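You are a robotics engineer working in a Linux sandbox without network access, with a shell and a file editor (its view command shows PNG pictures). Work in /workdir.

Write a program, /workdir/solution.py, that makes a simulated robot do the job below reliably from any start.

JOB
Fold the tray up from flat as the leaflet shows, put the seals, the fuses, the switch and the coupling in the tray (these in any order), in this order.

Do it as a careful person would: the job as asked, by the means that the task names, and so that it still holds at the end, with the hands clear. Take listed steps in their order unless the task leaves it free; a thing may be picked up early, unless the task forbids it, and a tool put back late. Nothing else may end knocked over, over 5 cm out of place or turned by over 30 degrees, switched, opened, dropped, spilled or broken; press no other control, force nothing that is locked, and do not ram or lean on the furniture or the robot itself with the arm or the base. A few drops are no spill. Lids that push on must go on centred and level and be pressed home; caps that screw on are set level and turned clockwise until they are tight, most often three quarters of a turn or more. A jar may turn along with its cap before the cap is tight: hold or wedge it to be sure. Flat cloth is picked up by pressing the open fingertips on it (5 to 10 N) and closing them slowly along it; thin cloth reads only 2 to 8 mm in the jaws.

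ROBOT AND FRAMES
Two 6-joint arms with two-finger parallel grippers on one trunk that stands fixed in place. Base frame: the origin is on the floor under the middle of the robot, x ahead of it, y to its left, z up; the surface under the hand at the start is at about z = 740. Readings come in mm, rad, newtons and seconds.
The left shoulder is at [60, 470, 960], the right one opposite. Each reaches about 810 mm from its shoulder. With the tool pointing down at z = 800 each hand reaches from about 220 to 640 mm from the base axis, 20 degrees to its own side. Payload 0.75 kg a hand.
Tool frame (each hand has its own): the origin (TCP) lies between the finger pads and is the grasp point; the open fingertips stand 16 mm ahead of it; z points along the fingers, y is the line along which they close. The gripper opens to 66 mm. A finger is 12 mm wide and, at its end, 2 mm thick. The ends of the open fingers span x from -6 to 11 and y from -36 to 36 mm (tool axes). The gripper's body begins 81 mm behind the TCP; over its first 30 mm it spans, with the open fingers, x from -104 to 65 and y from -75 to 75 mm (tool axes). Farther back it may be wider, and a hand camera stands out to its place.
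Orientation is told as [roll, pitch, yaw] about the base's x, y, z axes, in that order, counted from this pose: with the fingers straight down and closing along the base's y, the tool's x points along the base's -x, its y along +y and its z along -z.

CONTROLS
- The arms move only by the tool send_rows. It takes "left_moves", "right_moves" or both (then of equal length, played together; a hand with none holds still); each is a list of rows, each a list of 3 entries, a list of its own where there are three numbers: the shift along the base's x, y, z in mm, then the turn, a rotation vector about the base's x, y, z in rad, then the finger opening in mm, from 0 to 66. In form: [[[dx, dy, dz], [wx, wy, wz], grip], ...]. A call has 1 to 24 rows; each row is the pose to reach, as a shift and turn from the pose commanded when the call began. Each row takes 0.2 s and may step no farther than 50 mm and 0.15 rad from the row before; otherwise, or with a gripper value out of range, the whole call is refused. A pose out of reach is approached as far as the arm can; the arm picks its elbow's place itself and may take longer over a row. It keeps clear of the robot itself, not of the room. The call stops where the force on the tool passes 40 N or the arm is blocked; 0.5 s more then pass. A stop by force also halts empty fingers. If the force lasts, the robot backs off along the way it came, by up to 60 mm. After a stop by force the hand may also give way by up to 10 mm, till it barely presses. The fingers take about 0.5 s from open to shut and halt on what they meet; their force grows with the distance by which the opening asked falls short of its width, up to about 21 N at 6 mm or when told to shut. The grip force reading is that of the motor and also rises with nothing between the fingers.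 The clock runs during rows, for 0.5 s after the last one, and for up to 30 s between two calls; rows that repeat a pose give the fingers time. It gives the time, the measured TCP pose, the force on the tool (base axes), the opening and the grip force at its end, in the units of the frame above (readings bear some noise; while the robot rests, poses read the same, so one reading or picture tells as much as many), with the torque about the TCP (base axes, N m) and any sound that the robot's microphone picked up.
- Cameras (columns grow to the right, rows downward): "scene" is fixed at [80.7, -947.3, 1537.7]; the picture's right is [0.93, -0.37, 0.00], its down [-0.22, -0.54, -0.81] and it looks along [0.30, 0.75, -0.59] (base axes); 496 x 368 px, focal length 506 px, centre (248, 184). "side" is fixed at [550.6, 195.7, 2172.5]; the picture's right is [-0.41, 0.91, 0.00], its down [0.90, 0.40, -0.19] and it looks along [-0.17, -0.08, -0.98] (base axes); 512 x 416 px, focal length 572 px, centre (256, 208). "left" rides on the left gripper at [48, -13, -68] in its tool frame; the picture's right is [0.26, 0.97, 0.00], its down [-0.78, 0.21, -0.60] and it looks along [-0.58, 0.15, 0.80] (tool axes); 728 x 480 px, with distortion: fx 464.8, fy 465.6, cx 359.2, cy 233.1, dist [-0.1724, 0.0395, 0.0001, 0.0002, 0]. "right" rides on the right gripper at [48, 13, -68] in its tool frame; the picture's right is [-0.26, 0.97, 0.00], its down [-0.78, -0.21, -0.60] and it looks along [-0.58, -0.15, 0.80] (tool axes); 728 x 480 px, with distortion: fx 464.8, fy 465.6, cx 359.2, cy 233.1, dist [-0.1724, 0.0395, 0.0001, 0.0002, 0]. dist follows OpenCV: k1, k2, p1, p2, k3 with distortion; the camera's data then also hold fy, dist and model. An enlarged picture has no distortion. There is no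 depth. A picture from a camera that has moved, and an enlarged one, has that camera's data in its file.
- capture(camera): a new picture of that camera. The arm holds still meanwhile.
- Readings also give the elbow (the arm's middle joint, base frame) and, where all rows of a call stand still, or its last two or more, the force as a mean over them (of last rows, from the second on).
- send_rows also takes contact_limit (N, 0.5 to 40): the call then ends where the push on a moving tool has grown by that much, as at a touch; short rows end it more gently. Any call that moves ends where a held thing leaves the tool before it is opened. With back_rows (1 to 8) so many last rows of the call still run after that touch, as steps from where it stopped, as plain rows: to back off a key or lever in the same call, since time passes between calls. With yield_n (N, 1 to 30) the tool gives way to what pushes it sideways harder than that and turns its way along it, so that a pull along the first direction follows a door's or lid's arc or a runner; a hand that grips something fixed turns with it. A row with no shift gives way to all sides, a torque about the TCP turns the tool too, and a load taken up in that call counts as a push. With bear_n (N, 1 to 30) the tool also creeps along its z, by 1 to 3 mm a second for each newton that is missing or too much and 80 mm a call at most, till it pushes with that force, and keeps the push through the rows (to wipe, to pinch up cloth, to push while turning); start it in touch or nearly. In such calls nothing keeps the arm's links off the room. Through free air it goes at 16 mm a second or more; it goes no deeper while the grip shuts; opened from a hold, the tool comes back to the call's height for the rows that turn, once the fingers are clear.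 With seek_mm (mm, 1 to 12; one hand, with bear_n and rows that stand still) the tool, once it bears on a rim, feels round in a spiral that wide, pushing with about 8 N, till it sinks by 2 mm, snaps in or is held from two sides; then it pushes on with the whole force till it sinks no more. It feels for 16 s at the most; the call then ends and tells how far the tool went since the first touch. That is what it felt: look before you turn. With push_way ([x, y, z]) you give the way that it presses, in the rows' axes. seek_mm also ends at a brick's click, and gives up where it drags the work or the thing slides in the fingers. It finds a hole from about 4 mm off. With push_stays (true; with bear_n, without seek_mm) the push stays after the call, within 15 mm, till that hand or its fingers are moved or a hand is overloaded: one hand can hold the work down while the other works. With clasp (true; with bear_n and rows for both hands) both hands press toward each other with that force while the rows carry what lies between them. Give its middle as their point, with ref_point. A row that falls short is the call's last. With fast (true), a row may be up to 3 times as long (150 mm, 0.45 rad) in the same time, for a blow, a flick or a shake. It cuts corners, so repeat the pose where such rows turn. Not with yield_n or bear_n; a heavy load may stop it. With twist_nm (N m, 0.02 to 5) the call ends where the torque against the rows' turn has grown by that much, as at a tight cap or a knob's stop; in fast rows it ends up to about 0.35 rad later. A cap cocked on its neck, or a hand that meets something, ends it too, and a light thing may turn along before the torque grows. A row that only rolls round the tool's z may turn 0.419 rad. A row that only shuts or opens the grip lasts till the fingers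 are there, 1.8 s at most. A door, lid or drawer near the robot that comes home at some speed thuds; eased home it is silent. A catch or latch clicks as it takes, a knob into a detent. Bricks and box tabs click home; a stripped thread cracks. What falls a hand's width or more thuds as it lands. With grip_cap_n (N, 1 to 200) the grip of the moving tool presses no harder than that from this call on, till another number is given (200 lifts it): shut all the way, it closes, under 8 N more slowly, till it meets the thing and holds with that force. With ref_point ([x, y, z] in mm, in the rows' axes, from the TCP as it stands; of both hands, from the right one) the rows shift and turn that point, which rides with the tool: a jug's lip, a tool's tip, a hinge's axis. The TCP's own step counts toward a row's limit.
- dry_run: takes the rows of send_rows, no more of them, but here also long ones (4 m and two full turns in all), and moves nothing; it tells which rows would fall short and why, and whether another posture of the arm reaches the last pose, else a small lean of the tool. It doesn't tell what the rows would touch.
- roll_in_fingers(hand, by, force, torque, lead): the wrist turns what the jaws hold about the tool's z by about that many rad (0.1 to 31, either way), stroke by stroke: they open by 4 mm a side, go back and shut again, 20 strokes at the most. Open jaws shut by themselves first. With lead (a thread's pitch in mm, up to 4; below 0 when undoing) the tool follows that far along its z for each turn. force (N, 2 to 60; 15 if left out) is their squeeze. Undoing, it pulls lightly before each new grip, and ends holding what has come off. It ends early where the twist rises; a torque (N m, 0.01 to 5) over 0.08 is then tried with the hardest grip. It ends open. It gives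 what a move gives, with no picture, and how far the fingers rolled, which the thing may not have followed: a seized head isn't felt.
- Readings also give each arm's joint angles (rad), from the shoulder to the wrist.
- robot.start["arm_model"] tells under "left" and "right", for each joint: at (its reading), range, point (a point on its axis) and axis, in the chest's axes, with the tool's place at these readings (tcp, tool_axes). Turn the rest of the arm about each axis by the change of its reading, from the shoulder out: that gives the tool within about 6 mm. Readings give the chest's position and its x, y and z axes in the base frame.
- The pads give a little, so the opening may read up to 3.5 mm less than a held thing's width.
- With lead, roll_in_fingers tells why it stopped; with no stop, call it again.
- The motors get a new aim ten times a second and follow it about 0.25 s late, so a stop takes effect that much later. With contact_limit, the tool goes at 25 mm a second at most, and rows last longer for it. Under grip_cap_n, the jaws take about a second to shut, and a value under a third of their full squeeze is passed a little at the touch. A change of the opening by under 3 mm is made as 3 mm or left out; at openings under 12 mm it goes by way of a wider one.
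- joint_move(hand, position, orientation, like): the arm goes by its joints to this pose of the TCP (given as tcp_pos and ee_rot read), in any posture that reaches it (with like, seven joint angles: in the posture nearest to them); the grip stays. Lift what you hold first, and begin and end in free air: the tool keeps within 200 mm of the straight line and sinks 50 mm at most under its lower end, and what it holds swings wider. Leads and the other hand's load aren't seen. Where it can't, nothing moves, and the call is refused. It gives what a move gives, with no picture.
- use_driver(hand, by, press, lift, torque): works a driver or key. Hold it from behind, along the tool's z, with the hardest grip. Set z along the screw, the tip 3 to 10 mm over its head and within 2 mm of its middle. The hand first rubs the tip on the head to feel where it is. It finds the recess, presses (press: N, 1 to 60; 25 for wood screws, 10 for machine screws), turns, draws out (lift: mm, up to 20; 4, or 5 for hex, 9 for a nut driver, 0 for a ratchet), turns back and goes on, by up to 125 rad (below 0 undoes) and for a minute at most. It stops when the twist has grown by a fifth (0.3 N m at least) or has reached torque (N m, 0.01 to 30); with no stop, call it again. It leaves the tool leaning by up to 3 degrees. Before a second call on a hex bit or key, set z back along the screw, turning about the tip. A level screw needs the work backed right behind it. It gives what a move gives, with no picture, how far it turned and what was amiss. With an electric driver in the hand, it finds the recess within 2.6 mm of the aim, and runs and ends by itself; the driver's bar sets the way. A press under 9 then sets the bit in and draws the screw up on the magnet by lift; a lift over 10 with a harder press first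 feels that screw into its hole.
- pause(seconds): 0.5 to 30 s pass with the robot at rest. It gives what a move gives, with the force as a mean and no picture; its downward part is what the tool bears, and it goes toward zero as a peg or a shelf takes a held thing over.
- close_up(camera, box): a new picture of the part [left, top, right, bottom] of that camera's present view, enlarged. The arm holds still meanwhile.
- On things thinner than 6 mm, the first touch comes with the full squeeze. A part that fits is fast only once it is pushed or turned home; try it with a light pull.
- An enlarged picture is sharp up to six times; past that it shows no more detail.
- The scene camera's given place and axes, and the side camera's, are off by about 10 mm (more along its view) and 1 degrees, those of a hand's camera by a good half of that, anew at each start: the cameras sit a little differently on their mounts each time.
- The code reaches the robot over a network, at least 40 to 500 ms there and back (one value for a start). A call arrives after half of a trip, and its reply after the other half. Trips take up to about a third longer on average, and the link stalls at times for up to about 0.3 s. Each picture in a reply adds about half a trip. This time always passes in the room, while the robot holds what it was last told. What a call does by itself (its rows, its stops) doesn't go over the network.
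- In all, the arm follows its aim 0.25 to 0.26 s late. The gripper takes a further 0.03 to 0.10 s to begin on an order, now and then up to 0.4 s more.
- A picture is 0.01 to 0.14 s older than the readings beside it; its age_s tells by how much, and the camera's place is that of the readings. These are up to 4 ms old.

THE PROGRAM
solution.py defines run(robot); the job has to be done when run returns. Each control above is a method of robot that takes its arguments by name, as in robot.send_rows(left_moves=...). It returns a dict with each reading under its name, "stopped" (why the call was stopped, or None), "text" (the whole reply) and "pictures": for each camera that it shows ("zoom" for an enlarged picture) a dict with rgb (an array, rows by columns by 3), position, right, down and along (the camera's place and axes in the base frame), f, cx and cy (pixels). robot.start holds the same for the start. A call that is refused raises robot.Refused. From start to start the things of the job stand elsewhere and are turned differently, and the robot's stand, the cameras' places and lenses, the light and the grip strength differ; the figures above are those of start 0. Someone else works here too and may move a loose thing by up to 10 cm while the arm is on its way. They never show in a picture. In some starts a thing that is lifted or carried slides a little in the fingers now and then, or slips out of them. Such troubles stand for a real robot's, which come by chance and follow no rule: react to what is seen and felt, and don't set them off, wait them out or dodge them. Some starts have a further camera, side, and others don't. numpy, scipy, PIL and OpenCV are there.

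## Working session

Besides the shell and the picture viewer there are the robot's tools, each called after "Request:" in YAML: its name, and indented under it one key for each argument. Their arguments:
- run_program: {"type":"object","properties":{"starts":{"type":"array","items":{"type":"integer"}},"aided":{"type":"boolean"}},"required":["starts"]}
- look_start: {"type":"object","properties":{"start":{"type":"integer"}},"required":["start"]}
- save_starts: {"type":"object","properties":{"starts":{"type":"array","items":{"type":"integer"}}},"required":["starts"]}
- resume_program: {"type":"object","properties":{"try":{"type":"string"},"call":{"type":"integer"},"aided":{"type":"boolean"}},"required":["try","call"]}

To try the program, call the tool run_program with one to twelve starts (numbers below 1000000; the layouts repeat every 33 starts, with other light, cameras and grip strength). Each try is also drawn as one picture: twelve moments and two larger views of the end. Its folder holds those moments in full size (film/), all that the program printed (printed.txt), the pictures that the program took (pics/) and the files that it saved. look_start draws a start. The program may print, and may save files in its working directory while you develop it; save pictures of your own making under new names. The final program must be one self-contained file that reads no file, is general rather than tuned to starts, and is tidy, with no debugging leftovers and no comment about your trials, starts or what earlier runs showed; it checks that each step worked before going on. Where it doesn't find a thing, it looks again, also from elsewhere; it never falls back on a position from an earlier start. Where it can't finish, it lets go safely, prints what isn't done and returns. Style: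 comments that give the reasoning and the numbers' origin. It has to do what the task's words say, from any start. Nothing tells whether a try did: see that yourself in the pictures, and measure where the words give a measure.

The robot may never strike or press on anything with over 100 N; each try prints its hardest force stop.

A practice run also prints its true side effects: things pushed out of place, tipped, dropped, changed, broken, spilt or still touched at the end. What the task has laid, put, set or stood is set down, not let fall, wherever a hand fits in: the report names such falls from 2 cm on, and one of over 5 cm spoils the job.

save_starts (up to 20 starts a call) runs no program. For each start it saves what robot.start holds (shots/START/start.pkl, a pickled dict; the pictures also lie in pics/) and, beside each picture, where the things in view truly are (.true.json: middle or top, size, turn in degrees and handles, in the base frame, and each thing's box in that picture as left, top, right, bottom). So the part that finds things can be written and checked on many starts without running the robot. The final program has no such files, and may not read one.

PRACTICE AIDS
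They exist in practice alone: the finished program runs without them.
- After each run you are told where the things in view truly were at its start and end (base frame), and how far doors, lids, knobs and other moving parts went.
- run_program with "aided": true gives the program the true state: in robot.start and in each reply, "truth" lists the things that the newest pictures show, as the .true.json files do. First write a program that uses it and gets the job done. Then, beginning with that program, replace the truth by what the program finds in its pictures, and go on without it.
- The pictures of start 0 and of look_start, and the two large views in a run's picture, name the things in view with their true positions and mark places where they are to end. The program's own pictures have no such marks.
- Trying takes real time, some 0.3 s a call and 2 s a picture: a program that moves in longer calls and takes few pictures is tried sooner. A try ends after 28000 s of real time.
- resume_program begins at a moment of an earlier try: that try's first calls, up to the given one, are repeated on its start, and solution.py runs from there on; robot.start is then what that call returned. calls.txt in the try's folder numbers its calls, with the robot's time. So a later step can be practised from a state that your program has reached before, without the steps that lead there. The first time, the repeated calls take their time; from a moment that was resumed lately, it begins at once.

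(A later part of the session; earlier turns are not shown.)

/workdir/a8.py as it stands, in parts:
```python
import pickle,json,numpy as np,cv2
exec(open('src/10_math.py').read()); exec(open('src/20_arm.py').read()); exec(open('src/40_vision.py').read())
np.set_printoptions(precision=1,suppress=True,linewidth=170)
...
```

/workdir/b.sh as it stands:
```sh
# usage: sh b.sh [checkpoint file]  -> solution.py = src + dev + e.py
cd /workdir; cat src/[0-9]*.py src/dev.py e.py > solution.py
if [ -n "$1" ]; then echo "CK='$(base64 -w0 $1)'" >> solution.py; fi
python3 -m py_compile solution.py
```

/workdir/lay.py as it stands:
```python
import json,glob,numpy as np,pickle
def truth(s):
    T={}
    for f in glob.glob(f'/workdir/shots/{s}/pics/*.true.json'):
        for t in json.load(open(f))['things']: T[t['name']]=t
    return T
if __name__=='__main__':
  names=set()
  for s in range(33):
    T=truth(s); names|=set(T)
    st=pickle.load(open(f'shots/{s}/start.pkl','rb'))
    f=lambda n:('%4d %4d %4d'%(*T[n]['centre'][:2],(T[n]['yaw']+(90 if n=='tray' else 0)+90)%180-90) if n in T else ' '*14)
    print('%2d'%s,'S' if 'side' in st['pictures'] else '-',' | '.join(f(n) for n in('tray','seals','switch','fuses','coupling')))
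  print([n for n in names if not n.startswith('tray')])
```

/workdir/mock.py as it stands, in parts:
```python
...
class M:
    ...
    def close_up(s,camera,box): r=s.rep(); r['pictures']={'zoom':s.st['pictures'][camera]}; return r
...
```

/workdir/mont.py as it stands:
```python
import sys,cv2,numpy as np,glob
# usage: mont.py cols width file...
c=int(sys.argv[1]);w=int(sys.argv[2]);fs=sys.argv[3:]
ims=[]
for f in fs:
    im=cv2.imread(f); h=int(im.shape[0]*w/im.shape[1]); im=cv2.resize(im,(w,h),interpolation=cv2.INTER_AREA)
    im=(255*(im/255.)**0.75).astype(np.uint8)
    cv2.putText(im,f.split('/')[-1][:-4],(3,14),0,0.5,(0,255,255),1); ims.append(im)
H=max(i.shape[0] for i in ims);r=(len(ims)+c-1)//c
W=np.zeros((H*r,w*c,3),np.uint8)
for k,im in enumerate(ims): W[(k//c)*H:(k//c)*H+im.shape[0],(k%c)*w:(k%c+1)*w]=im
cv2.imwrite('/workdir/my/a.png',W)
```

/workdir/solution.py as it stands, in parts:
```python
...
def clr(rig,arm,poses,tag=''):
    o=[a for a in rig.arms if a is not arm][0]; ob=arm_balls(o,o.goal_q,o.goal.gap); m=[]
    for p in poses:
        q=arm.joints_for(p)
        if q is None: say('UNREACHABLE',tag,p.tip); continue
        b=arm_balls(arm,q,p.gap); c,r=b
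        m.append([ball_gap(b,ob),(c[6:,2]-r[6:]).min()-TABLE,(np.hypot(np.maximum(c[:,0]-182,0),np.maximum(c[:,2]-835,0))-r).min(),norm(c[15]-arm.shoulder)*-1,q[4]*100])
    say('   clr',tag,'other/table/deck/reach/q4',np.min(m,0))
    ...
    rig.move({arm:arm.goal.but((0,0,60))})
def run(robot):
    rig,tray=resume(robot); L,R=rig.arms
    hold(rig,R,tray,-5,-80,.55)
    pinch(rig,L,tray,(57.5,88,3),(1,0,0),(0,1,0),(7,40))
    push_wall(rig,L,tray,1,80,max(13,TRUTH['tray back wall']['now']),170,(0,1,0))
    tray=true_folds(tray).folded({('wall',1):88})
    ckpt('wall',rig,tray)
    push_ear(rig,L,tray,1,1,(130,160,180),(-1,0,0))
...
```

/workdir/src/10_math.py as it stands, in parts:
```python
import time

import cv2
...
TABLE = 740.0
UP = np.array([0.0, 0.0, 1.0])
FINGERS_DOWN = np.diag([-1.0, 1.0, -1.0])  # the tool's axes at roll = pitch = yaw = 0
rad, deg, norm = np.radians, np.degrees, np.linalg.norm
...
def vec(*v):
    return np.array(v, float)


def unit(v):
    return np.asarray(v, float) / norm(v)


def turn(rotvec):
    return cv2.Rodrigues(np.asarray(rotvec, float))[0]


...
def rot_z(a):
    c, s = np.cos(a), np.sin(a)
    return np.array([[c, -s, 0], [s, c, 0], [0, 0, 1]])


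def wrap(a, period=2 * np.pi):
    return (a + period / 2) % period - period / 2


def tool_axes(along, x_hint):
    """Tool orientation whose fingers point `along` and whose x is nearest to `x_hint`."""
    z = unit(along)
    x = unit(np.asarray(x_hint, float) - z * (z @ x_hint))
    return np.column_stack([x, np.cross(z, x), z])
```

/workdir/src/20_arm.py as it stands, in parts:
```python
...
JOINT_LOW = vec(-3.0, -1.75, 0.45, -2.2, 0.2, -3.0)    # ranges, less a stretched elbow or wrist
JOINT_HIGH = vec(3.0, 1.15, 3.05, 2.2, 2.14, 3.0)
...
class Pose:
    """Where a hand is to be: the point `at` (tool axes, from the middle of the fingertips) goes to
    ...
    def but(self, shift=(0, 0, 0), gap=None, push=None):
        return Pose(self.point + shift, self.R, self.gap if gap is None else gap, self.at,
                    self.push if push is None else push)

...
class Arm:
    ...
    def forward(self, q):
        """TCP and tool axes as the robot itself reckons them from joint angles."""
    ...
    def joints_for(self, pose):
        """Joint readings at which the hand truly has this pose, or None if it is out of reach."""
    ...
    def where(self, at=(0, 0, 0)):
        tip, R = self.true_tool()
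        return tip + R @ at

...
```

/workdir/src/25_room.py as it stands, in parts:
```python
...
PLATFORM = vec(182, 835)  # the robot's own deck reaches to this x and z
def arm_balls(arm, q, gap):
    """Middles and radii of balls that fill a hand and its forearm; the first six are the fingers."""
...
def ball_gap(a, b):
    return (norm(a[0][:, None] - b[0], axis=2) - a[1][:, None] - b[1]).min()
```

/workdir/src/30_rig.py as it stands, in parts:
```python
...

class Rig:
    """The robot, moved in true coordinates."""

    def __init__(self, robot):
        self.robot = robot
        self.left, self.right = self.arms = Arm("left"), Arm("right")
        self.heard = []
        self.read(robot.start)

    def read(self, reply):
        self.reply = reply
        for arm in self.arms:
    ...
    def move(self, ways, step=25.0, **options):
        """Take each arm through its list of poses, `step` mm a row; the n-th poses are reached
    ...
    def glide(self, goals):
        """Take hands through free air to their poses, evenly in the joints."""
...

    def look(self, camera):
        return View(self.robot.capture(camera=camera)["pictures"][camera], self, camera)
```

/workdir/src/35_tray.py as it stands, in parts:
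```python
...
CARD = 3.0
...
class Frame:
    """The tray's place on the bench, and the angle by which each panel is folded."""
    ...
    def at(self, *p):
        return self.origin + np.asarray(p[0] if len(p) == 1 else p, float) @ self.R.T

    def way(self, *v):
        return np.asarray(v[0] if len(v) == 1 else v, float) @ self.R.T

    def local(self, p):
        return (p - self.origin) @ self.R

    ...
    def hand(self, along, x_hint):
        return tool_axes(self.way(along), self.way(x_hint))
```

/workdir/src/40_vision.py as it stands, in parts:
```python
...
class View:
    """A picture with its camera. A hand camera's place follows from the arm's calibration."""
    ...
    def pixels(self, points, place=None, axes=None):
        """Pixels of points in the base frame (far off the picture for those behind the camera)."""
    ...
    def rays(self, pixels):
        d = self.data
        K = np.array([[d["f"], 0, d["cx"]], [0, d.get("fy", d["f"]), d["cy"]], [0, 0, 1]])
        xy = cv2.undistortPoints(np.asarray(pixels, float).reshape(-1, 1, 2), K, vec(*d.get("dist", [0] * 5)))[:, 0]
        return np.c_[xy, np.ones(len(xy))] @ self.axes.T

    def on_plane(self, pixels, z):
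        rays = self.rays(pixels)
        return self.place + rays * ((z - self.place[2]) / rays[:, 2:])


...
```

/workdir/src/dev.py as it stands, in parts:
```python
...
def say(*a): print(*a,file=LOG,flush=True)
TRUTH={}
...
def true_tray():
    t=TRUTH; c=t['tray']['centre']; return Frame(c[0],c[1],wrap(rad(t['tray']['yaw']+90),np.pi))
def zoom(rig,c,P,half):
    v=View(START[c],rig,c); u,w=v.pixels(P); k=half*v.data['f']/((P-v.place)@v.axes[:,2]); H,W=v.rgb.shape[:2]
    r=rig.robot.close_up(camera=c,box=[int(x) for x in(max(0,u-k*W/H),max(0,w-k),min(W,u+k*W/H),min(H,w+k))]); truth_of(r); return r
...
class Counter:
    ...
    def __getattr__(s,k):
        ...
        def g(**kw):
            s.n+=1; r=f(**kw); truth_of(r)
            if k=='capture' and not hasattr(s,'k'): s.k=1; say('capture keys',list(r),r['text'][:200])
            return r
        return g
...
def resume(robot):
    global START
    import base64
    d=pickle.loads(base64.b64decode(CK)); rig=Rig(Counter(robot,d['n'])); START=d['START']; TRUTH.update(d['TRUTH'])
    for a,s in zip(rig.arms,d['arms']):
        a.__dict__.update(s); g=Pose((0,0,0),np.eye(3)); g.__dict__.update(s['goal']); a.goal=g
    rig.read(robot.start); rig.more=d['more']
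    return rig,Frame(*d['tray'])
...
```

```bash
cd /workdir; cat runs/024*/log.txt | cut -c1-210
```

```text
   hold r at [ -2.6 -82.3   3.9] want [ -5. -80.   3.] felt [ -1.1   2.4 -19.9] F [ 0.8 -0.6 24.1] gap 0.0  
   clr pinch other/table/deck/reach/q4 [  19.9   52.9  141.8 -553.6   44.3]
   ## roll 7 from gap 48.1 in [64.7 88.8  3.7] out [111.5  88.8   9.9] gap 47.2 t158 [360.0, 55.0, 741.0] -102.0 0 fw=13.0
   ## back in [58.8 89.2  4.1] out [124.2  89.1   0.8] gap 65.5 t160 [356.0, 55.0, 741.0] -100.0 0 fw=13.0
   ## roll 40 from gap 48.4 in [60.  90.5  4.3] out [96.8 90.7 34.4] gap 47.5 t168 [356.0, 55.0, 741.0] -100.0 0 bw=1.4 fw=13.0
   ## let go in [66.5 86.3 89.9] out [132.   86.6  87.7] gap 65.5 t176 [356.0, 55.0, 741.0] -100.0 0 bw=1.4 fw=13.0
   clr push other/table/deck/reach/q4 [  34.5   68.   162.  -567.1  104.9]
   top l at [30.8 76.2 23.8] want [25.4 80.  10.3] felt [ 0.9 -2.1 -9.7] F [ 4.  -0.1  4.9] gap 51.4  
   ## top t189 [356.0, 55.0, 741.0] -100.0 0 bw=1.4 fw=13.0
   ## let go t193 [356.0, 55.0, 741.0] -100.0 0 bw=1.4 fw=13.0
CKPT wall call 114
   clr ear other/table/deck/reach/q4 [  67.1  111.3  186.5 -539.6   92.9]
   130 l at [41.2 87.5 64.9] want [36.8 91.1 50.6] felt [ 17.  -13.2 -11.6] F [-13.9   8.6   1.5] gap 0.0  
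   ## ear 130 t205 [356.0, 55.0, 741.0] -100.0 0 bw=1.4 fw=13.0
   ## let go t208 [356.0, 55.0, 741.0] -100.0 0 fw=13.0
   160 l at [51.5 75.3 62.5] want [48.  77.2 50.2] felt [ 13.9 -11.8  -6.6] F [-14.    8.2   1.5] gap 0.0  
   ## ear 160 t211 [356.0, 55.0, 741.0] -100.0 0 bw=1.4 fw=13.0
   ## let go t214 [356.0, 55.0, 741.0] -100.0 0 fw=13.0
   180 l at [63.1 71.3 62.1] want [58.7 72.  49.8] felt [ 16.3 -12.1  -9.9] F [-15.    7.9   1.4] gap 0.0  
   ## ear 180 t218 [356.0, 55.0, 741.0] -100.0 0 bw=1.4 fw=13.0
   ## let go t221 [356.0, 55.0, 741.0] -100.0 0 fw=13.0
```

```bash
cd /workdir; sed -n 84,104p runs/024*/calls.txt | cut -c1-260
```

```text
84 137.4 s capture
85 139.1 s send_rows
86 140.4 s pause
87 142.7 s send_rows
88 144.5 s send_rows
89 145.9 s send_rows
90 150.5 s send_rows
91 151.8 s send_rows
92 153.7 s send_rows
93 155.7 s send_rows
94 157.6 s send_rows
95 157.8 s close_up
96 160.5 s send_rows
97 160.7 s close_up
98 162.8 s send_rows
99 168.3 s send_rows
100 168.6 s close_up
101 169.8 s send_rows
102 174.2 s send_rows
103 175.7 s send_rows
104 176.0 s close_up
```

```bash
cd /workdir; python3 - <<'E'
s=open('src/dev.py').read()
s=s.replace("""            if k=='capture' and not hasattr(s,'k'): s.k=1; say('capture keys',list(r),r['text'][:200])
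""","""            if r.get('stopped'): say('   !! STOP call',s.n,k,r['stopped'])
            for l in r['text'].split('\\n'):
                if 'sound' in l or 'click' in l or 'short' in l: say('   !! call',s.n,l[:200])
""")
s+='''
def handzoom(rig,arm,P,half):
    "close-up by a hand camera round the point P"
    pic=dict(START[arm.name]); p,R=arm.forward(arm.q); v=rig.look(arm.name); u,w=v.pixels(P); k=half*v.data['f']/((P-v.place)@v.axes[:,2])
    r=rig.robot.close_up(camera=arm.name,box=[int(x) for x in(max(0,u-k*1.5),max(0,w-k),min(728,u+k*1.5),min(480,w+k))]); return r
'''
open('src/dev.py','w').write(s)
e=open('e.py').read()
e=e[:e.index('def run(robot)')]
open('sk.py','w').write(e)
E
sed -i 's#src/dev.py e.py#src/dev.py sk.py e.py#' b.sh
cat > e.py <<'E'
def run(robot):
    rig,tray=resume(robot); L,R=rig.arms
    w=Pose(tray.at(122,5,14),tray.hand((0,np.sin(.93),-np.cos(.93)),(0,-1,-1)),66); clr(rig,R,[w])
    rig.glide({R:w.but((0,0,60))}); rig.move({R:w})
    arm=L; spot=(57.5,80,3); out=vec(1,0,0); R0=tray.hand((0,0,-1),(0,-1,0)) if 0 else tray.hand((0,0,-1),(0,1,0)); sg=np.sign(R0[:,1]@tray.way(out)); ax=tray.way(np.cross(out,UP)); press=17
    def P(a,f=0,g=66,w=62): return Pose(tray.at(spot),turn(ax*rad(a))@R0,g,(3,-w/2*sg,0),(0,0,-f))
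    clr(rig,L,[P(-3.5),P(15)])
    v=rig.look('right'); Pt=tray.at(118,78,7); u,w_=v.pixels(Pt); box=[int(x) for x in(u-60,w_-40,u+60,w_+40)]; say(box)
    def look(t=''):
        i,o=tray.local(arm.where((3,-sg*arm.gap/2,0))),tray.local(arm.where((3,sg*arm.gap/2,0)))
        rig.robot.close_up(camera='right',box=box); say(t,'in %s out %s gap %.1f'%(i,o,arm.gap),rig.reply['left_finger_force'],arm.force,TRUTH['tray back wall']['now'],TRUTH['tray']['centre'])
    rig.glide({arm:P(-3.5,w=66).but((0,0,70))}); rig.move({arm:P(-3.5,w=66).but((0,0,8))}); rig.move({arm:[P(-3.5,w=66),P(-3.5,press,w=66)]},3); look('down')
    rig.move({arm:[P(-3.5,press,0)]*8},grip_cap_n=7.5); look('shut')
    for a in (0,4,7,10,13,17):
        rig.move({arm:P(a,press,0)},5); look(a)
        if arm.gap<45: break
E
sh b.sh runs/021_start1/pinched.ck; python3 mock.py 1; cat /tmp/mk/log.txt | grep clr
```

```text
mock ok: calls 12 t 17
   clr  other/table/deck/reach/q4 [ 293.4   11.3  200.9 -525.6   58.1]
   clr  other/table/deck/reach/q4 [  -2.4   76.9  188.2 -557.3   77.1]
```

```bash
cd /workdir; sed -i 's/tray.at(122,5,14)/tray.at(122,-18,14)/' e.py; sh b.sh runs/021_start1/pinched.ck; python3 mock.py 1; cat /tmp/mk/log.txt | grep clr
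```

```text
mock ok: calls 12 t 16
   clr  other/table/deck/reach/q4 [ 312.5   11.3  205.7 -507.8   59.7]
   clr  other/table/deck/reach/q4 [  14.5   76.9  188.2 -557.3   77.1]
```

Request:
resume_program:
  try: "021_start1"
  call: 86
  aided: true

```text
start 1: the program ran to its end; ended at 163 s after 15 calls; force stops 0; side effects: spares back is still touched; picture: runs/025_start1/film.png
truly, at the start (base frame, mm): tray middle [364.0, 57.0, 741.0], turned -104.0 degrees; seals middle [418.0, 363.0, 751.0], turned 13.0 degrees; tray inside top [368.0, 56.0, 743.0], turned -104.0 degrees; fuses middle [250.0, -288.0, 750.0], turned 38.0 degrees; switch middle [518.0, 319.0, 752.0], turned -18.0 degrees; coupling middle [505.0, -98.0, 755.0], turned 72.0 degrees; tray right outer wall middle [330.0, -74.0, 741.0], turned to 0.0 degrees (shut 90.0, open 0.0); tray right wall top middle [323.0, -103.0, 741.0], turned to 0.0 degrees (shut 90.0, open 0.0); tray right inner wall middle [316.0, -132.0, 741.0], turned to 0.0 degrees (shut 90.0, open 0.0); tray right back ear middle [420.0, -96.0, 741.0], turned to 0.0 degrees (shut 90.0, open 0.0); tray right front ear middle [242.0, -51.0, 741.0], turned to 0.0 degrees (shut 90.0, open 0.0); tray back wall middle [454.0, 34.0, 741.0], turned to 0.0 degrees (shut 90.0, open 0.0); tray left front ear middle [308.0, 210.0, 741.0], turned to 0.0 degrees (shut 90.0, open 0.0); tray front wall middle [273.0, 80.0, 741.0], turned to 0.0 degrees (shut 90.0, open 0.0); tray left wall top middle [404.0, 216.0, 741.0], turned to 0.0 degrees (shut 90.0, open 0.0); tray left outer wall middle [397.0, 187.0, 741.0], turned to 0.0 degrees (shut 90.0, open 0.0)
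truly, at the end (base frame, mm): tray middle [369.0, 50.0, 741.0], turned -101.0 degrees; seals middle [418.0, 363.0, 751.0], turned 13.0 degrees; tray inside top [373.0, 49.0, 743.0], turned -101.0 degrees; fuses middle [250.0, -288.0, 750.0], turned 38.0 degrees; switch middle [518.0, 319.0, 752.0], turned -18.0 degrees; coupling middle [505.0, -98.0, 755.0], turned 72.0 degrees; tray back wall middle [461.0, 32.0, 742.0], turned to 1.0 degrees (shut 90.0, open 0.0); tray left back ear middle [485.0, 165.0, 742.0], turned to 0.4 degrees (shut 90.0, open 0.0); tray left outer wall middle [395.0, 183.0, 742.0], turned to 0.2 degrees (shut 90.0, open 0.0); tray right back ear middle [434.0, -99.0, 742.0], turned to 0.0 degrees (shut 90.0, open 0.0); tray left wall top middle [401.0, 212.0, 742.0], turned to -0.0 degrees (shut 90.0, open 0.0); tray left inner wall middle [406.0, 241.0, 742.0], turned to 0.0 degrees (shut 90.0, open 0.0); tray right outer wall middle [344.0, -82.0, 742.0], turned to 0.0 degrees (shut 90.0, open 0.0); tray left front ear middle [306.0, 199.0, 747.0], turned to -0.0 degrees (shut 90.0, open 0.0); tray right wall top middle [338.0, -112.0, 742.0], turned to -0.0 degrees (shut 90.0, open 0.0); tray front wall middle [279.0, 68.0, 747.0], turned to 13.0 degrees (shut 90.0, open 0.0)
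truly, parts that move: tray right outer wall turns from 90 (shut) to 0 (open) degrees: 0 at the start, 0 to 0 on the way, 0 at the end; tray right wall top turns from 90 (shut) to 0 (open) degrees: 0 at the start, 0 to 0 on the way, -0 at the end; tray right inner wall turns from 90 (shut) to 0 (open) degrees: 0 at the start, 0 to 0 on the way, -0 at the end; tray right back ear turns from 90 (shut) to 0 (open) degrees: 0 at the start, 0 to 0 on the way, 0 at the end; tray right front ear turns from 90 (shut) to 0 (open) degrees: 0 at the start, 0 to 0 on the way, 0 at the end; tray back wall turns from 90 (shut) to 0 (open) degrees: 0 at the start, 0 to 3.2 on the way, 1 at the end; tray left front ear turns from 90 (shut) to 0 (open) degrees: 0 at the start, 0 to 0 on the way, -0 at the end; tray front wall turns from 90 (shut) to 0 (open) degrees: 0 at the start, 0 to 13 on the way, 13 at the end
```

```bash
cd /workdir; cat runs/025*/log.txt | cut -c1-210; python3 mont.py 3 500 $(ls runs/025*/pics/*.png | tail -9)
```

```text
   clr  other/table/deck/reach/q4 [ 312.5   11.3  205.7 -507.8   59.7]
   clr  other/table/deck/reach/q4 [  14.5   76.9  188.2 -557.3   77.1]
[334, 155, 454, 235]
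down in [56.1 80.   4.6] out [120.3  79.8   0.9] gap 64.3 0.0 [-14.6  12.1  27.4] 0.0 [360.0, 54.0, 742.0]
shut in [65.3 79.5  3.3] out [116.1  79.5   0.8] gap 50.9 4.8 [ 9.2 -5.6  8.2] 0.1 [358.0, 54.0, 742.0]
0 in [65.2 79.8  3.3] out [116.1  79.8   3.6] gap 50.9 4.9 [ 15.4 -12.5   9. ] 3.2 [358.0, 54.0, 742.0]
4 in [65.1 79.8  3.6] out [113.4  79.9   7. ] gap 48.4 0.1 [ 14.8 -12.7   8.9] 1.3 [358.0, 54.0, 742.0]
7 in [73.3 79.   3.5] out [93.4 79.   5.8] gap 20.2 0.4 [ 0.3 -1.5  5.3] 1.0 [368.0, 50.0, 741.0]
```

View /workdir/my/a.png

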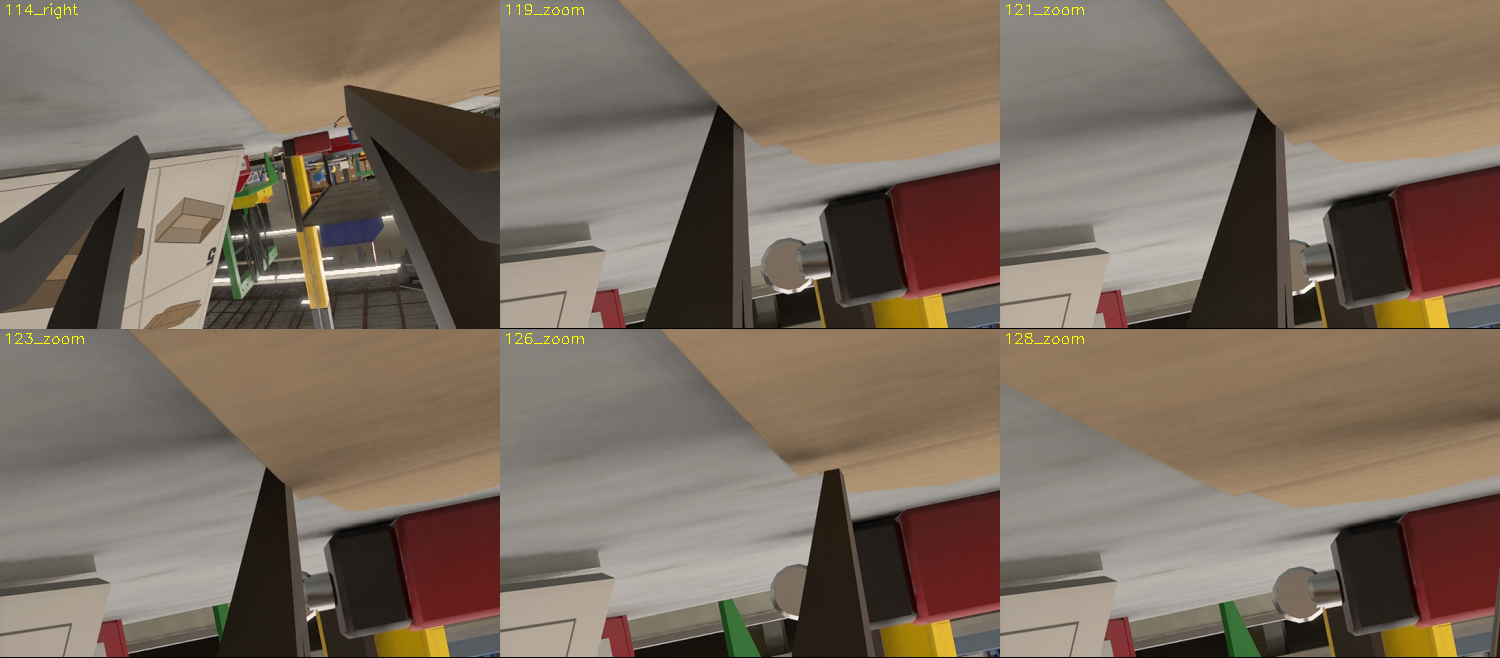

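```bash
cd /workdir
python3 - <<'E'
import cv2,numpy as np
a=cv2.imread('shots/9/pics/000_scene.png'); b=cv2.imread('shots/9/pics/000_side.png')
a=cv2.resize(a,None,fx=1.5,fy=1.5); b=cv2.resize(b,None,fx=1.5,fy=1.5)
W=np.zeros((624,744+768,3),np.uint8); W[:552,:744]=a; W[:,744:]=b; cv2.imwrite('my/a.png',W)
E
```

```text
(no output)
```

View /workdir/my/a.png

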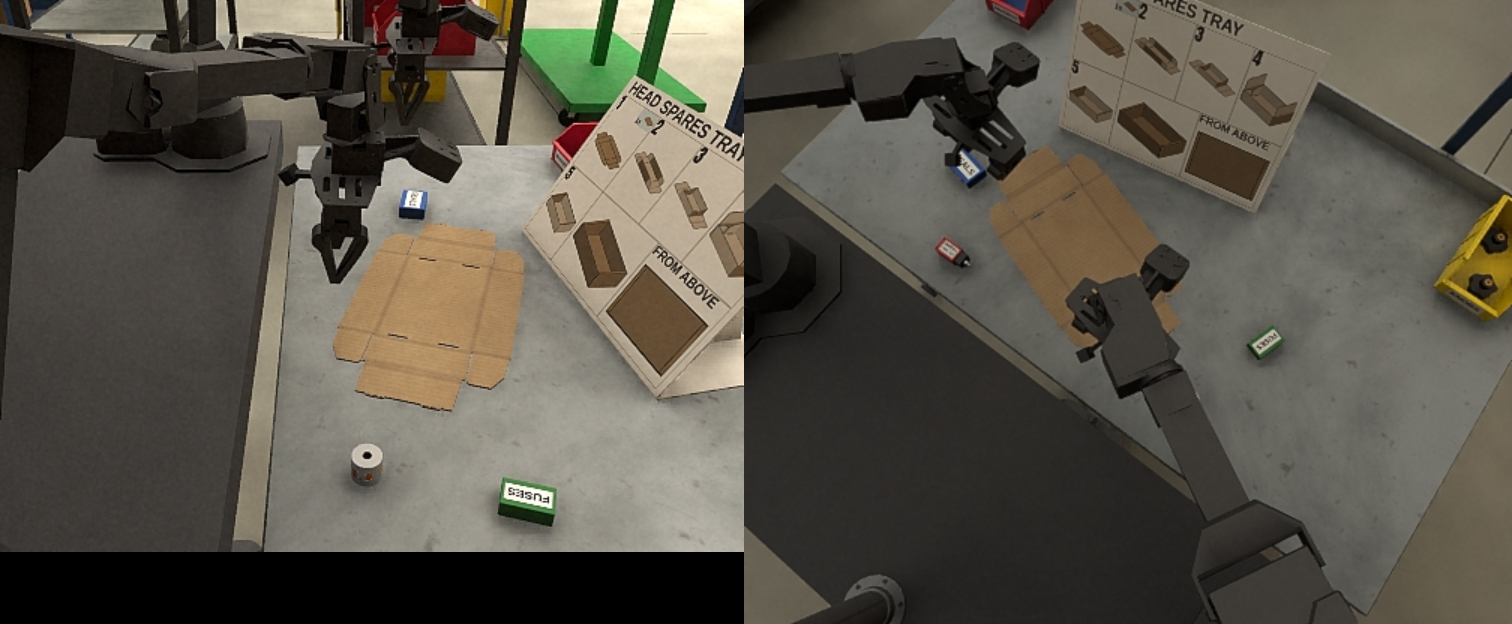

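```bash
cd /workdir; cat > off.py <<'E'
"offline access to the sources"
import glob,pickle,numpy as np
for f in sorted(glob.glob('/workdir/src/[0-9]*.py')): exec(compile(open(f).read(),f,'exec'))
np.set_printoptions(precision=1,suppress=True,linewidth=170)
from lay import truth
class Still:
    def __init__(s,n): s.start=pickle.load(open(f'/workdir/shots/{n}/start.pkl','rb'))
def load(n):
    r=Still(n); rig=Rig(r); return rig,{c:View(p,rig,c) for c,p in r.start['pictures'].items()},truth(n)
E
python3 - <<'E'
from off import *
rig,V,T=load(9)
a=V['scene'].on_plane(np.array([(524,228),(659,399)])/1.5,740); b=V['side'].on_plane(np.array([(316,126),(510,210)])/1.5,740); print(a,b,norm(a[0]-a[1]),norm(b[0]-b[1]))
for v,c,px,k in((V['scene'],a,(639,75),0),(V['side'],b,(587,52),1)):
    d=unit(c[1]-c[0]); r=v.rays(np.array([px])/1.5)[0]; t=((c[k]-v.place)@d)/(r@d); p=v.place+t*r; print(p,p-c[k],norm(p-c[k]),deg(np.arctan2(norm((p-c[k])[:2]),(p-c[k])[2])))
E
grep -rhi "leaflet\|sheet" runs/*/printed.txt pics/*.json start0/pics/*.json 2>/dev/null | cut -c1-300 | head -3; ls pics | head
```

```text
[[ 593.4  303.2  740. ]
 [ 659.8 -107.5  740. ]] [[608.4 325.8 740. ]
 [684.1 -84.2 740. ]] 416.02278354725706 416.9056642302967
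[745.6 327.8 992.9] [152.2  24.6 252.9] 296.1756870897109 31.37583283433993
[-614.9 -323.8 2528.1] [-1299.   -239.7  1788.1] 2223.063990780625 36.45448894947632
```

```bash
cd /workdir; cat >> src/25_room.py <<'E'


class Room:
    """What the hands keep clear of: bench, deck, leaflet and the loose parts."""

    def __init__(self):
        self.leaflet = None   # middle of its lower edge, and its axes: along that edge, up the sheet, out of it
        self.parts = {}

    def gap(self, balls):
        middles, radii = balls
        gaps = [middles[6:, 2] - radii[6:] - TABLE,
                np.hypot(np.maximum(middles[:, 0] - PLATFORM[0], 0), np.maximum(middles[:, 2] - PLATFORM[1], 0)) - radii]
        if self.leaflet is not None:
            p = (middles - self.leaflet[0]) @ self.leaflet[1]
            gaps.append(norm(p - np.clip(p, (-210, 0, -150), (210, 297, 0)), axis=1) - radii)
        gaps += [part.distance(middles) - radii for part in self.parts.values()]
        return min(g.min() for g in gaps)
E
python3 - <<'E'
s=open('src/30_rig.py').read()
s=s.replace("        self.heard = []\n","        self.heard, self.room = [], Room()\n")
s=s.replace('''    def look(self, camera):''','''    def other(self, arm):
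        return self.right if arm is self.left else self.left

    def sweep(self, arm, poses):
        """The balls that an arm fills in these poses, and its least clearance (mm) from the room and
        from the end of its reach. None if a pose is out of reach."""
        joints = [arm.joints_for(pose) for pose in poses]
        if any(q is None for q in joints):
            return None
        balls = [arm_balls(arm, q, pose.gap) for q, pose in zip(joints, poses)]
        spare = min(min(self.room.gap(b), 600 - norm(b[0][15] - arm.shoulder), 100 * (q[4] - 0.15),
                        100 * (JOINT_HIGH - q).min() + 5, 100 * (q - JOINT_LOW)[[0, 1, 3, 5]].min() + 5)
                    for b, q in zip(balls, joints))
        return (np.vstack([b[0] for b in balls]), np.concatenate([b[1] for b in balls])), spare

    def choose(self, *option_lists, beside=None):
        """From each list of strokes (one list a hand) take the one that has most clearance and least
        cost; `beside` is a hand that stays where it is. Returns the score and the strokes."""
        lists = []
        for options in option_lists:
            swept = [(stroke, self.sweep(stroke.arm, stroke.keys)) for stroke in options]
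            lists.append([(stroke, s[0], min(s[1], AMPLE)) for stroke, s in swept if s and s[1] > 0])
        if beside:
            lists.append([(None, arm_balls(beside, beside.goal_q, beside.goal.gap), AMPLE)])
        best = -np.inf, None
        for picks in itertools.product(*lists):
            spare, cost = min(p[2] for p in picks), sum(p[0].cost for p in picks if p[0])
            if len(picks) == 2 and spare - cost > best[0]:
                spare = min(spare, ball_gap(picks[0][1], picks[1][1]))
            if spare > 0 and spare - cost > best[0]:
                best = spare - cost, [p[0] for p in picks if p[0]]
        return best

    def travel(self, arm, pose):
        """Take a hand through free air to a pose, round its own side if the direct way is too close."""
        other = self.other(arm)
        fixed = arm_balls(other, other.goal_q, other.goal.gap)

        def spare(way):
            joints = [arm.goal_q] + [arm.joints_for(p) for p in way]
            if any(q is None for q in joints):
                return -np.inf
            balls = [arm_balls(arm, a + (b - a) * t, 66) for a, b in zip(joints, joints[1:]) for t in np.arange(1, 10) / 10]
            return min(min(self.room.gap(b), ball_gap(b, fixed), b[0][:6, 2].min() - TABLE - 65, 12) for b in balls)
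        aside = vec(-25, 110 * arm.side, 30)
        ways = [[pose], [pose.but(aside), pose], [arm.goal.but(aside), pose], [arm.goal.but(aside), pose.but(aside), pose],
                [arm.goal.but(aside), rest_pose(arm), pose.but(aside), pose], [rest_pose(arm), pose]]
        for stop in max(ways, key=spare):
            self.glide({arm: stop})

    def look(self, camera):''')
s=s.replace('\n\n\nclass Rig:','''
AMPLE = 20.0                                        # mm of clearance past which more is no better


def rest_pose(arm):
    return Pose((310, 330 * arm.side, 910), rot_z(-0.5 * arm.side) @ FINGERS_DOWN, 66)


class Rig:''')
open('src/30_rig.py','w').write(s)
s=open('src/10_math.py').read()
open('src/10_math.py','w').write(s.replace('import time\n','import itertools\n'))
E
cat > src/60_fold.py <<'E'
# ---------------------------------------------------------------- folding

class Pinch:
    """A flat panel offers only its 3 mm edge. One finger presses on the card next to the crease, the
    other squeezes the edge, and the hand rolls about the first: friction takes the panel along."""

    START = -1.8   # degrees of roll at which the outer fingertip hangs 1 mm over the bench
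    PRESS = 17.0   # N on the inner finger; much more trips the robot's 40 N stop

    def __init__(self, arm, tray, spot, out, roll, lean, flip):
        self.arm, self.roll = arm, roll
        self.spot, self.axis = tray.at(*spot, CARD), tray.way(np.cross(out, UP))
        # The hand leans, if it must, along the crease toward its shoulder.
        back = self.axis * np.sign(self.axis @ (arm.shoulder - self.spot))
        self.R = tool_axes(-np.cos(lean) * UP - np.sin(lean) * back, flip * back)
        self.outer = np.sign(self.R[:, 1] @ tray.way(out))
        self.corner = 3.5 + 5.5 * flip * (lean > 0)
        self.keys = [self.pose(self.START), self.pose(roll / 2), self.pose(roll), self.pose(self.START).but(80 * UP)]
        self.cost = 15 * lean

    def pose(self, roll, press=0.0, gap=66, span=66):
        return Pose(self.spot, turn(self.axis * rad(roll)) @ self.R, gap, (self.corner, -self.outer * span / 2, 0), -press * UP)


def wall_pinches(arm, tray, side):
    return [Pinch(arm, tray, (57.5 * side, y * arm.side), vec(side, 0, 0), 42, lean, flip)
            for y in (92, 75, 55) for lean in (0, 0.15, 0.3, 0.45, 0.6) for flip in (1, -1)]
E
cat > p1.py <<'E'
from off import *
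rig,V,T=load(0)
for n in range(33):
    T=truth(n); c=T['tray']['centre']; tray=Frame(c[0],c[1],wrap(rad(T['tray']['yaw']+90),np.pi)); out=[]
    for side in(-1,1):
        sc,st=rig.choose(*[wall_pinches(a,tray,side) for a in rig.arms])
        out.append('%5.1f %-28s'%(sc,' '.join('%d/%.2f/%+d'%(tray.local(s.spot)[1],s.cost/15,np.sign(s.R[:,0]@(s.arm.shoulder-s.spot)*0+s.R[1,0]*s.arm.side)) for s in st or [])))
    print('%2d'%n,c[:2],'%4.0f'%deg(tray.yaw),*out)
E
time python3 p1.py
```

```text
 0 [360.0, 79.0]   17  -0.9 55/0.00/+1 -92/0.45/-1        -inf                             
 1 [364.0, 57.0]  -14   2.9 92/0.00/-1 -91/0.00/+1        17.8 91/0.00/-1 -92/0.15/+1      
 2 [399.0, 35.0]  -40  -inf                               -inf                             
 3 [451.0, -90.0]  -16  -inf                               -inf                             
 4 [385.0, -5.0]   34  -3.5 92/0.00/+1 -92/0.60/-1        -inf                             
 5 [411.0, -79.0]    0  11.9 92/0.45/-1 -92/0.00/+1        -inf                             
 6 [406.0, -120.0]  -25  -inf                               -inf                             
 7 [509.0, 64.0]   -7  -7.8 92/0.45/-1 -92/0.60/-1        -inf                             
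 8 [437.0, -8.0]  -20  -2.8 91/0.60/-1 -91/0.00/+1        -inf                             
 9 [426.0, 129.0]  -19  10.5 92/0.00/-1 -92/0.45/+1         1.9 91/0.45/+1 -92/0.45/+1      
10 [418.0, -101.0]   -3   6.0 92/0.60/-1 -92/0.00/+1        -inf                             
11 [339.0, 9.0]  -31  -inf                                2.1 92/0.45/-1 -91/0.00/+1      
12 [332.0, 80.0]  -17  -inf                               17.8 92/0.00/-1 -92/0.15/+1      
13 [477.0, 62.0]    6  -inf                               -inf                             
14 [451.0, -55.0]    9   8.4 92/0.45/+1 -91/0.30/-1        -3.6 92/0.45/+1 -92/0.60/+1      
15 [455.0, 96.0]   -9   8.2 91/0.00/-1 -92/0.60/+1        -inf                             
16 [460.0, -21.0]    5   6.5 92/0.45/+1 -92/0.45/-1        -6.9 92/0.30/-1 -92/0.60/-1      
17 [455.0, -51.0]   -9  -1.7 92/0.60/-1 -92/0.00/+1        -inf                             
18 [378.0, -71.0]    4  15.5 92/0.30/+1 -92/0.00/-1        15.5 92/0.30/-1 -92/0.00/+1      
19 [339.0, -47.0]   18  -inf                               17.8 91/0.15/+1 -92/0.00/-1      
20 [378.0, -35.0]  -35  -inf                               -inf                             
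21 [401.0, -96.0]  -31  -inf                               -inf                             
22 [473.0, 38.0]    4   0.3 92/0.15/+1 -92/0.60/-1        -inf                             
23 [406.0, -23.0]   28   2.4 92/0.00/+1 -91/0.60/-1        -inf                             
24 [411.0, -25.0]  -18   5.4 91/0.60/-1 -92/0.00/+1        -inf                             
25 [398.0, 55.0]  -16  17.8 92/0.00/-1 -92/0.15/+1        10.9 92/0.00/-1 -92/0.15/+1      
26 [431.0, 26.0]   -5  11.4 92/0.15/-1 -92/0.30/+1         3.1 92/0.15/-1 -92/0.30/+1      
27 [374.0, -93.0]   18   5.3 92/0.00/+1 -91/0.15/-1        12.7 91/0.15/+1 -92/0.00/-1      
28 [336.0, 2.0]   -3  -inf                               17.8 92/0.00/-1 -91/0.15/+1      
29 [284.0, 45.0]  -14  -inf                               17.8 91/0.00/-1 -92/0.15/+1      
30 [350.0, -1.0]   24  -inf                                6.2 92/0.00/+1 -92/0.45/-1      
31 [467.0, -146.0]   28   0.6 92/0.45/+1 -91/0.00/+1        -inf                             
32 [363.0, 12.0]  -18  -0.6 91/0.00/-1 -74/0.15/+1         7.9 92/0.00/-1 -91/0.15/+1      
real	0m1.986s
user	0m2.137s
sys	0m0.048s
```

```bash
cd /workdir; cat > e.py <<'E'
def run(robot):
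    rig,tray=resume(robot); L,R=rig.arms; tray0=tray; t0=true_tray()
    for side,arm,rolls in((1,L,(3,8,15,30)),(-1,R,(30,))):
      for a in rolls:
        tray=Frame(*tray0.numbers+true_tray().numbers-t0.numbers)
        sc,(p,)=rig.choose(wall_pinches(arm,tray,side)[10:],beside=rig.other(arm)); P=p.pose; S=p.START
        name='tray back wall' if side>0 else 'tray front wall'
        def st(t,pic=False):
            i,o=tray.local(arm.where((3,-p.outer*arm.gap/2,0))),tray.local(arm.where((3,p.outer*arm.gap/2,0)))
            if pic: zoom(rig,'side',tray.at(side*60,0,0),200)
            say(t,'in %s out %s gap %.1f N %.1f'%(i,o,arm.gap,rig.reply[arm.name+'_finger_force']),arm.force,(TRUTH[name]['now'],TRUTH['tray']['centre']) if pic else '')
        rig.travel(arm,P(S).but(70*UP)); rig.move({arm:P(S).but(8*UP)}); rig.move({arm:[P(S),P(S,17)]},3); st('down')
        rig.move({arm:[P(S,17,0)]*8},grip_cap_n=10); st('shut')
        g=arm.gap; rig.move({arm:[P(x,17,0,66+(g-66)*0) for x in np.linspace(S,a,4)[1:]]},5); st('roll %d'%a,True); g=arm.gap
        if g>48:
            for N in (12,14,17,20):
                rig.move({arm:[arm.goal]*3},grip_cap_n=N); st('  up %d'%N)
                if arm.gap<g-2: break
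            g=arm.gap
            for N in (9,8,7,6,5,4,3,2):
                rig.move({arm:[arm.goal]*3},grip_cap_n=N); st('  down %d'%N)
                if arm.gap<g-3: break
        g=arm.gap
        rig.move({arm:[P(a,0,g),P(a,0,g).but(3*UP)]},8); rig.move({arm:[P(a,0,66).but(3*UP)]*2+[P(S,0,66).but(4*UP)]},10); rig.move({arm:arm.goal.but(70*UP)}); st('let go',True)
      rig.travel(arm,rest_pose(arm))
E
sh b.sh runs/020_start1/cal.ck; python3 mock.py 1
```

```text
mock ok: calls 55 t 97
```

Request:
resume_program:
  try: "020_start1"
  call: 25
  aided: true

```text
start 1: the program ran to its end; ended at 186 s after 61 calls; force stops 0; side effects: none; picture: runs/026_start1/film.png
truly, at the start (base frame, mm): tray middle [364.0, 57.0, 741.0], turned -104.0 degrees; seals middle [418.0, 363.0, 751.0], turned 13.0 degrees; tray inside top [368.0, 56.0, 743.0], turned -104.0 degrees; fuses middle [250.0, -288.0, 750.0], turned 38.0 degrees; switch middle [518.0, 319.0, 752.0], turned -18.0 degrees; coupling middle [505.0, -98.0, 755.0], turned 72.0 degrees; tray right outer wall middle [330.0, -74.0, 741.0], turned to 0.0 degrees (shut 90.0, open 0.0); tray right wall top middle [323.0, -103.0, 741.0], turned to 0.0 degrees (shut 90.0, open 0.0); tray right inner wall middle [316.0, -132.0, 741.0], turned to 0.0 degrees (shut 90.0, open 0.0); tray right back ear middle [420.0, -96.0, 741.0], turned to 0.0 degrees (shut 90.0, open 0.0); tray right front ear middle [242.0, -51.0, 741.0], turned to 0.0 degrees (shut 90.0, open 0.0); tray back wall middle [454.0, 34.0, 741.0], turned to 0.0 degrees (shut 90.0, open 0.0); tray left front ear middle [308.0, 210.0, 741.0], turned to 0.0 degrees (shut 90.0, open 0.0); tray front wall middle [273.0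, 80.0, 741.0], turned to 0.0 degrees (shut 90.0, open 0.0); tray left wall top middle [404.0, 216.0, 741.0], turned to 0.0 degrees (shut 90.0, open 0.0); tray left outer wall middle [397.0, 187.0, 741.0], turned to 0.0 degrees (shut 90.0, open 0.0)
truly, at the end (base frame, mm): tray middle [377.0, 50.0, 741.0], turned -111.0 degrees; seals middle [418.0, 363.0, 751.0], turned 13.0 degrees; tray inside top [380.0, 48.0, 743.0], turned -111.0 degrees; fuses middle [250.0, -288.0, 750.0], turned 38.0 degrees; switch middle [518.0, 319.0, 752.0], turned -18.0 degrees; coupling middle [505.0, -98.0, 755.0], turned 72.0 degrees; tray left front ear middle [340.0, 209.0, 742.0], turned to 0.0 degrees (shut 90.0, open 0.0); tray left inner wall middle [447.0, 231.0, 742.0], turned to -0.0 degrees (shut 90.0, open 0.0); tray left wall top middle [437.0, 203.0, 742.0], turned to -0.0 degrees (shut 90.0, open 0.0); tray right inner wall middle [306.0, -131.0, 742.0], turned to 0.0 degrees (shut 90.0, open 0.0); tray left outer wall middle [426.0, 176.0, 742.0], turned to 0.0 degrees (shut 90.0, open 0.0); tray right wall top middle [317.0, -104.0, 742.0], turned to 0.0 degrees (shut 90.0, open 0.0); tray front wall middle [290.0, 84.0, 742.0], turned to 0.0 degrees (shut 90.0, open 0.0); tray right back ear middle [413.0, -109.0, 742.0], turned to 0.0 degrees (shut 90.0, open 0.0); tray right outer wall middle [327.0, -76.0, 742.0], turned to 0.0 degrees (shut 90.0, open 0.0); tray left back ear middle [511.0, 142.0, 742.0], turned to 0.0 degrees (shut 90.0, open 0.0)
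truly, parts that move: tray right outer wall turns from 90 (shut) to 0 (open) degrees: 0 at the start, 0 to 0.1 on the way, 0 at the end; tray right wall top turns from 90 (shut) to 0 (open) degrees: 0 at the start, 0 to 0 on the way, 0 at the end; tray right inner wall turns from 90 (shut) to 0 (open) degrees: 0 at the start, 0 to 0 on the way, 0 at the end; tray right back ear turns from 90 (shut) to 0 (open) degrees: 0 at the start, 0 to 0 on the way, 0 at the end; tray right front ear turns from 90 (shut) to 0 (open) degrees: 0 at the start, 0 to 0 on the way, 0 at the end; tray back wall turns from 90 (shut) to 0 (open) degrees: 0 at the start, 0 to 10.6 on the way, 0 at the end; tray left front ear turns from 90 (shut) to 0 (open) degrees: 0 at the start, 0 to 0 on the way, 0 at the end; tray front wall turns from 90 (shut) to 0 (open) degrees: 0 at the start, 0 to 0 on the way, 0 at the end
```

```bash
cd /workdir; cat runs/026*/log.txt | cut -c1-170
```

```text
down in [55.9 73.6  3.9] out [121.8  73.2   1.6] gap 66.0 N 0.1 [-5.1  4.2 26. ] 
shut in [57.  73.4  3.8] out [119.9  72.9   1.4] gap 63.0 N 8.6 [-12.9  12.2  26.8] 
roll 3 in [56.5 73.3  3.7] out [119.2  72.9   6.6] gap 62.7 N 8.2 [10.8 -9.4 11.3] (5.8, [364.0, 56.0, 741.0])
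  up 12 in [56.7 73.3  3.7] out [119.1  72.9   6.8] gap 62.5 N 11.8 [ 7.7 -7.7 10.1] 
  up 14 in [70.7 73.3  3.9] out [102.3  73.1   5.4] gap 31.6 N 0.2 [0.  0.4 7.2] 
  down 9 in [84.1 73.5  3.9] out [88.7 73.5  4.2] gap 4.6 N 0.1 [-0.6 -1.   5.8] 
let go in [56.9 76.  74.9] out [122.6  76.3  72.7] gap 65.8 N 0.1 [-0.9  0.2 -6.4] (0.1, [375.0, 56.0, 741.0])
down in [57.8 77.6  3.9] out [123.8  77.7   1.6] gap 66.0 N 0.7 [-14.2  11.3  25.5] 
shut in [58.7 77.6  3.7] out [119.   77.3   1.1] gap 60.3 N 8.3 [ 6.8 -6.1 31.2] 
roll 8 in [58.5 77.6  4. ] out [117.8  77.2  11.9] gap 59.8 N 7.9 [10.7 -8.4 11. ] (0.0, [375.0, 56.0, 742.0])
  up 12 in [69.1 76.3  3.9] out [101.9  76.2   8.2] gap 33.1 N 0.9 [-1.7  1.3  5.2] 
  down 9 in [79.7 76.2  4.1] out [90.4 76.2  5.4] gap 10.7 N 0.1 [0.5 0.6 5.2] 
let go in [57.7 75.8 74.5] out [123.2  76.   72.5] gap 65.5 N 0.2 [ 0.   0.6 -6.8] (-0.0, [380.0, 53.0, 741.0])
down in [61.  72.   6.3] out [126.5  72.4   4.8] gap 65.5 N 0.1 [10.5 -6.6 24.7] 
shut in [63.1 71.8  6.3] out [121.   72.2   4.6] gap 57.9 N 8.1 [-0.6  0.8 28.7] 
roll 15 in [67.4 72.2  6.6] out [97.7 71.5 14.5] gap 31.3 N 0.9 [ 6.2 -1.4  9.8] (0.1, [384.0, 52.0, 742.0])
let go in [59.1 71.6 81.4] out [124.7  71.4  79.1] gap 65.7 N 0.1 [-1.  -1.1 -7.8] (-0.0, [383.0, 52.0, 742.0])
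down in [58.3 68.8  6.7] out [124.1  68.8   5.1] gap 65.8 N 0.7 [17.2 -8.1 27. ] 
shut in [59.8 68.7  6.6] out [120.8  69.    4.8] gap 61.0 N 8.3 [-0.4  1.3 29.5] 
roll 30 in [76.6 73.2  6.9] out [76.6 73.2  6.9] gap 0.0 N 0.7 [ 8.4 -3.7  0.2] (0.1, [394.0, 49.0, 742.0])
let go in [56.7 70.9 77.2] out [122.7  71.   75.3] gap 66.0 N 0.1 [-0.7  0.3 -8. ] (0.0, [394.0, 49.0, 741.0])
down in [-57.3 -70.    4.5] out [-123.3  -70.1    2.4] gap 66.0 N 0.1 [ 0.4  1.1 29.1] 
shut in [-57.5 -70.4   4.3] out [-117.6  -70.5    2.4] gap 60.1 N 8.2 [ 2.6  2.4 27.1] 
roll 30 in [-79.8 -76.    4.2] out [-79.8 -76.    4.2] gap 0.0 N 0.1 [-5.  -8.6 12.5] (0.0, [377.0, 50.0, 742.0])
let go in [-60.1 -69.   78.6] out [-125.8  -69.1   76.6] gap 65.7 N 0.0 [ 0.8  0.5 -8. ] (0.0, [377.0, 50.0, 741.0])
```

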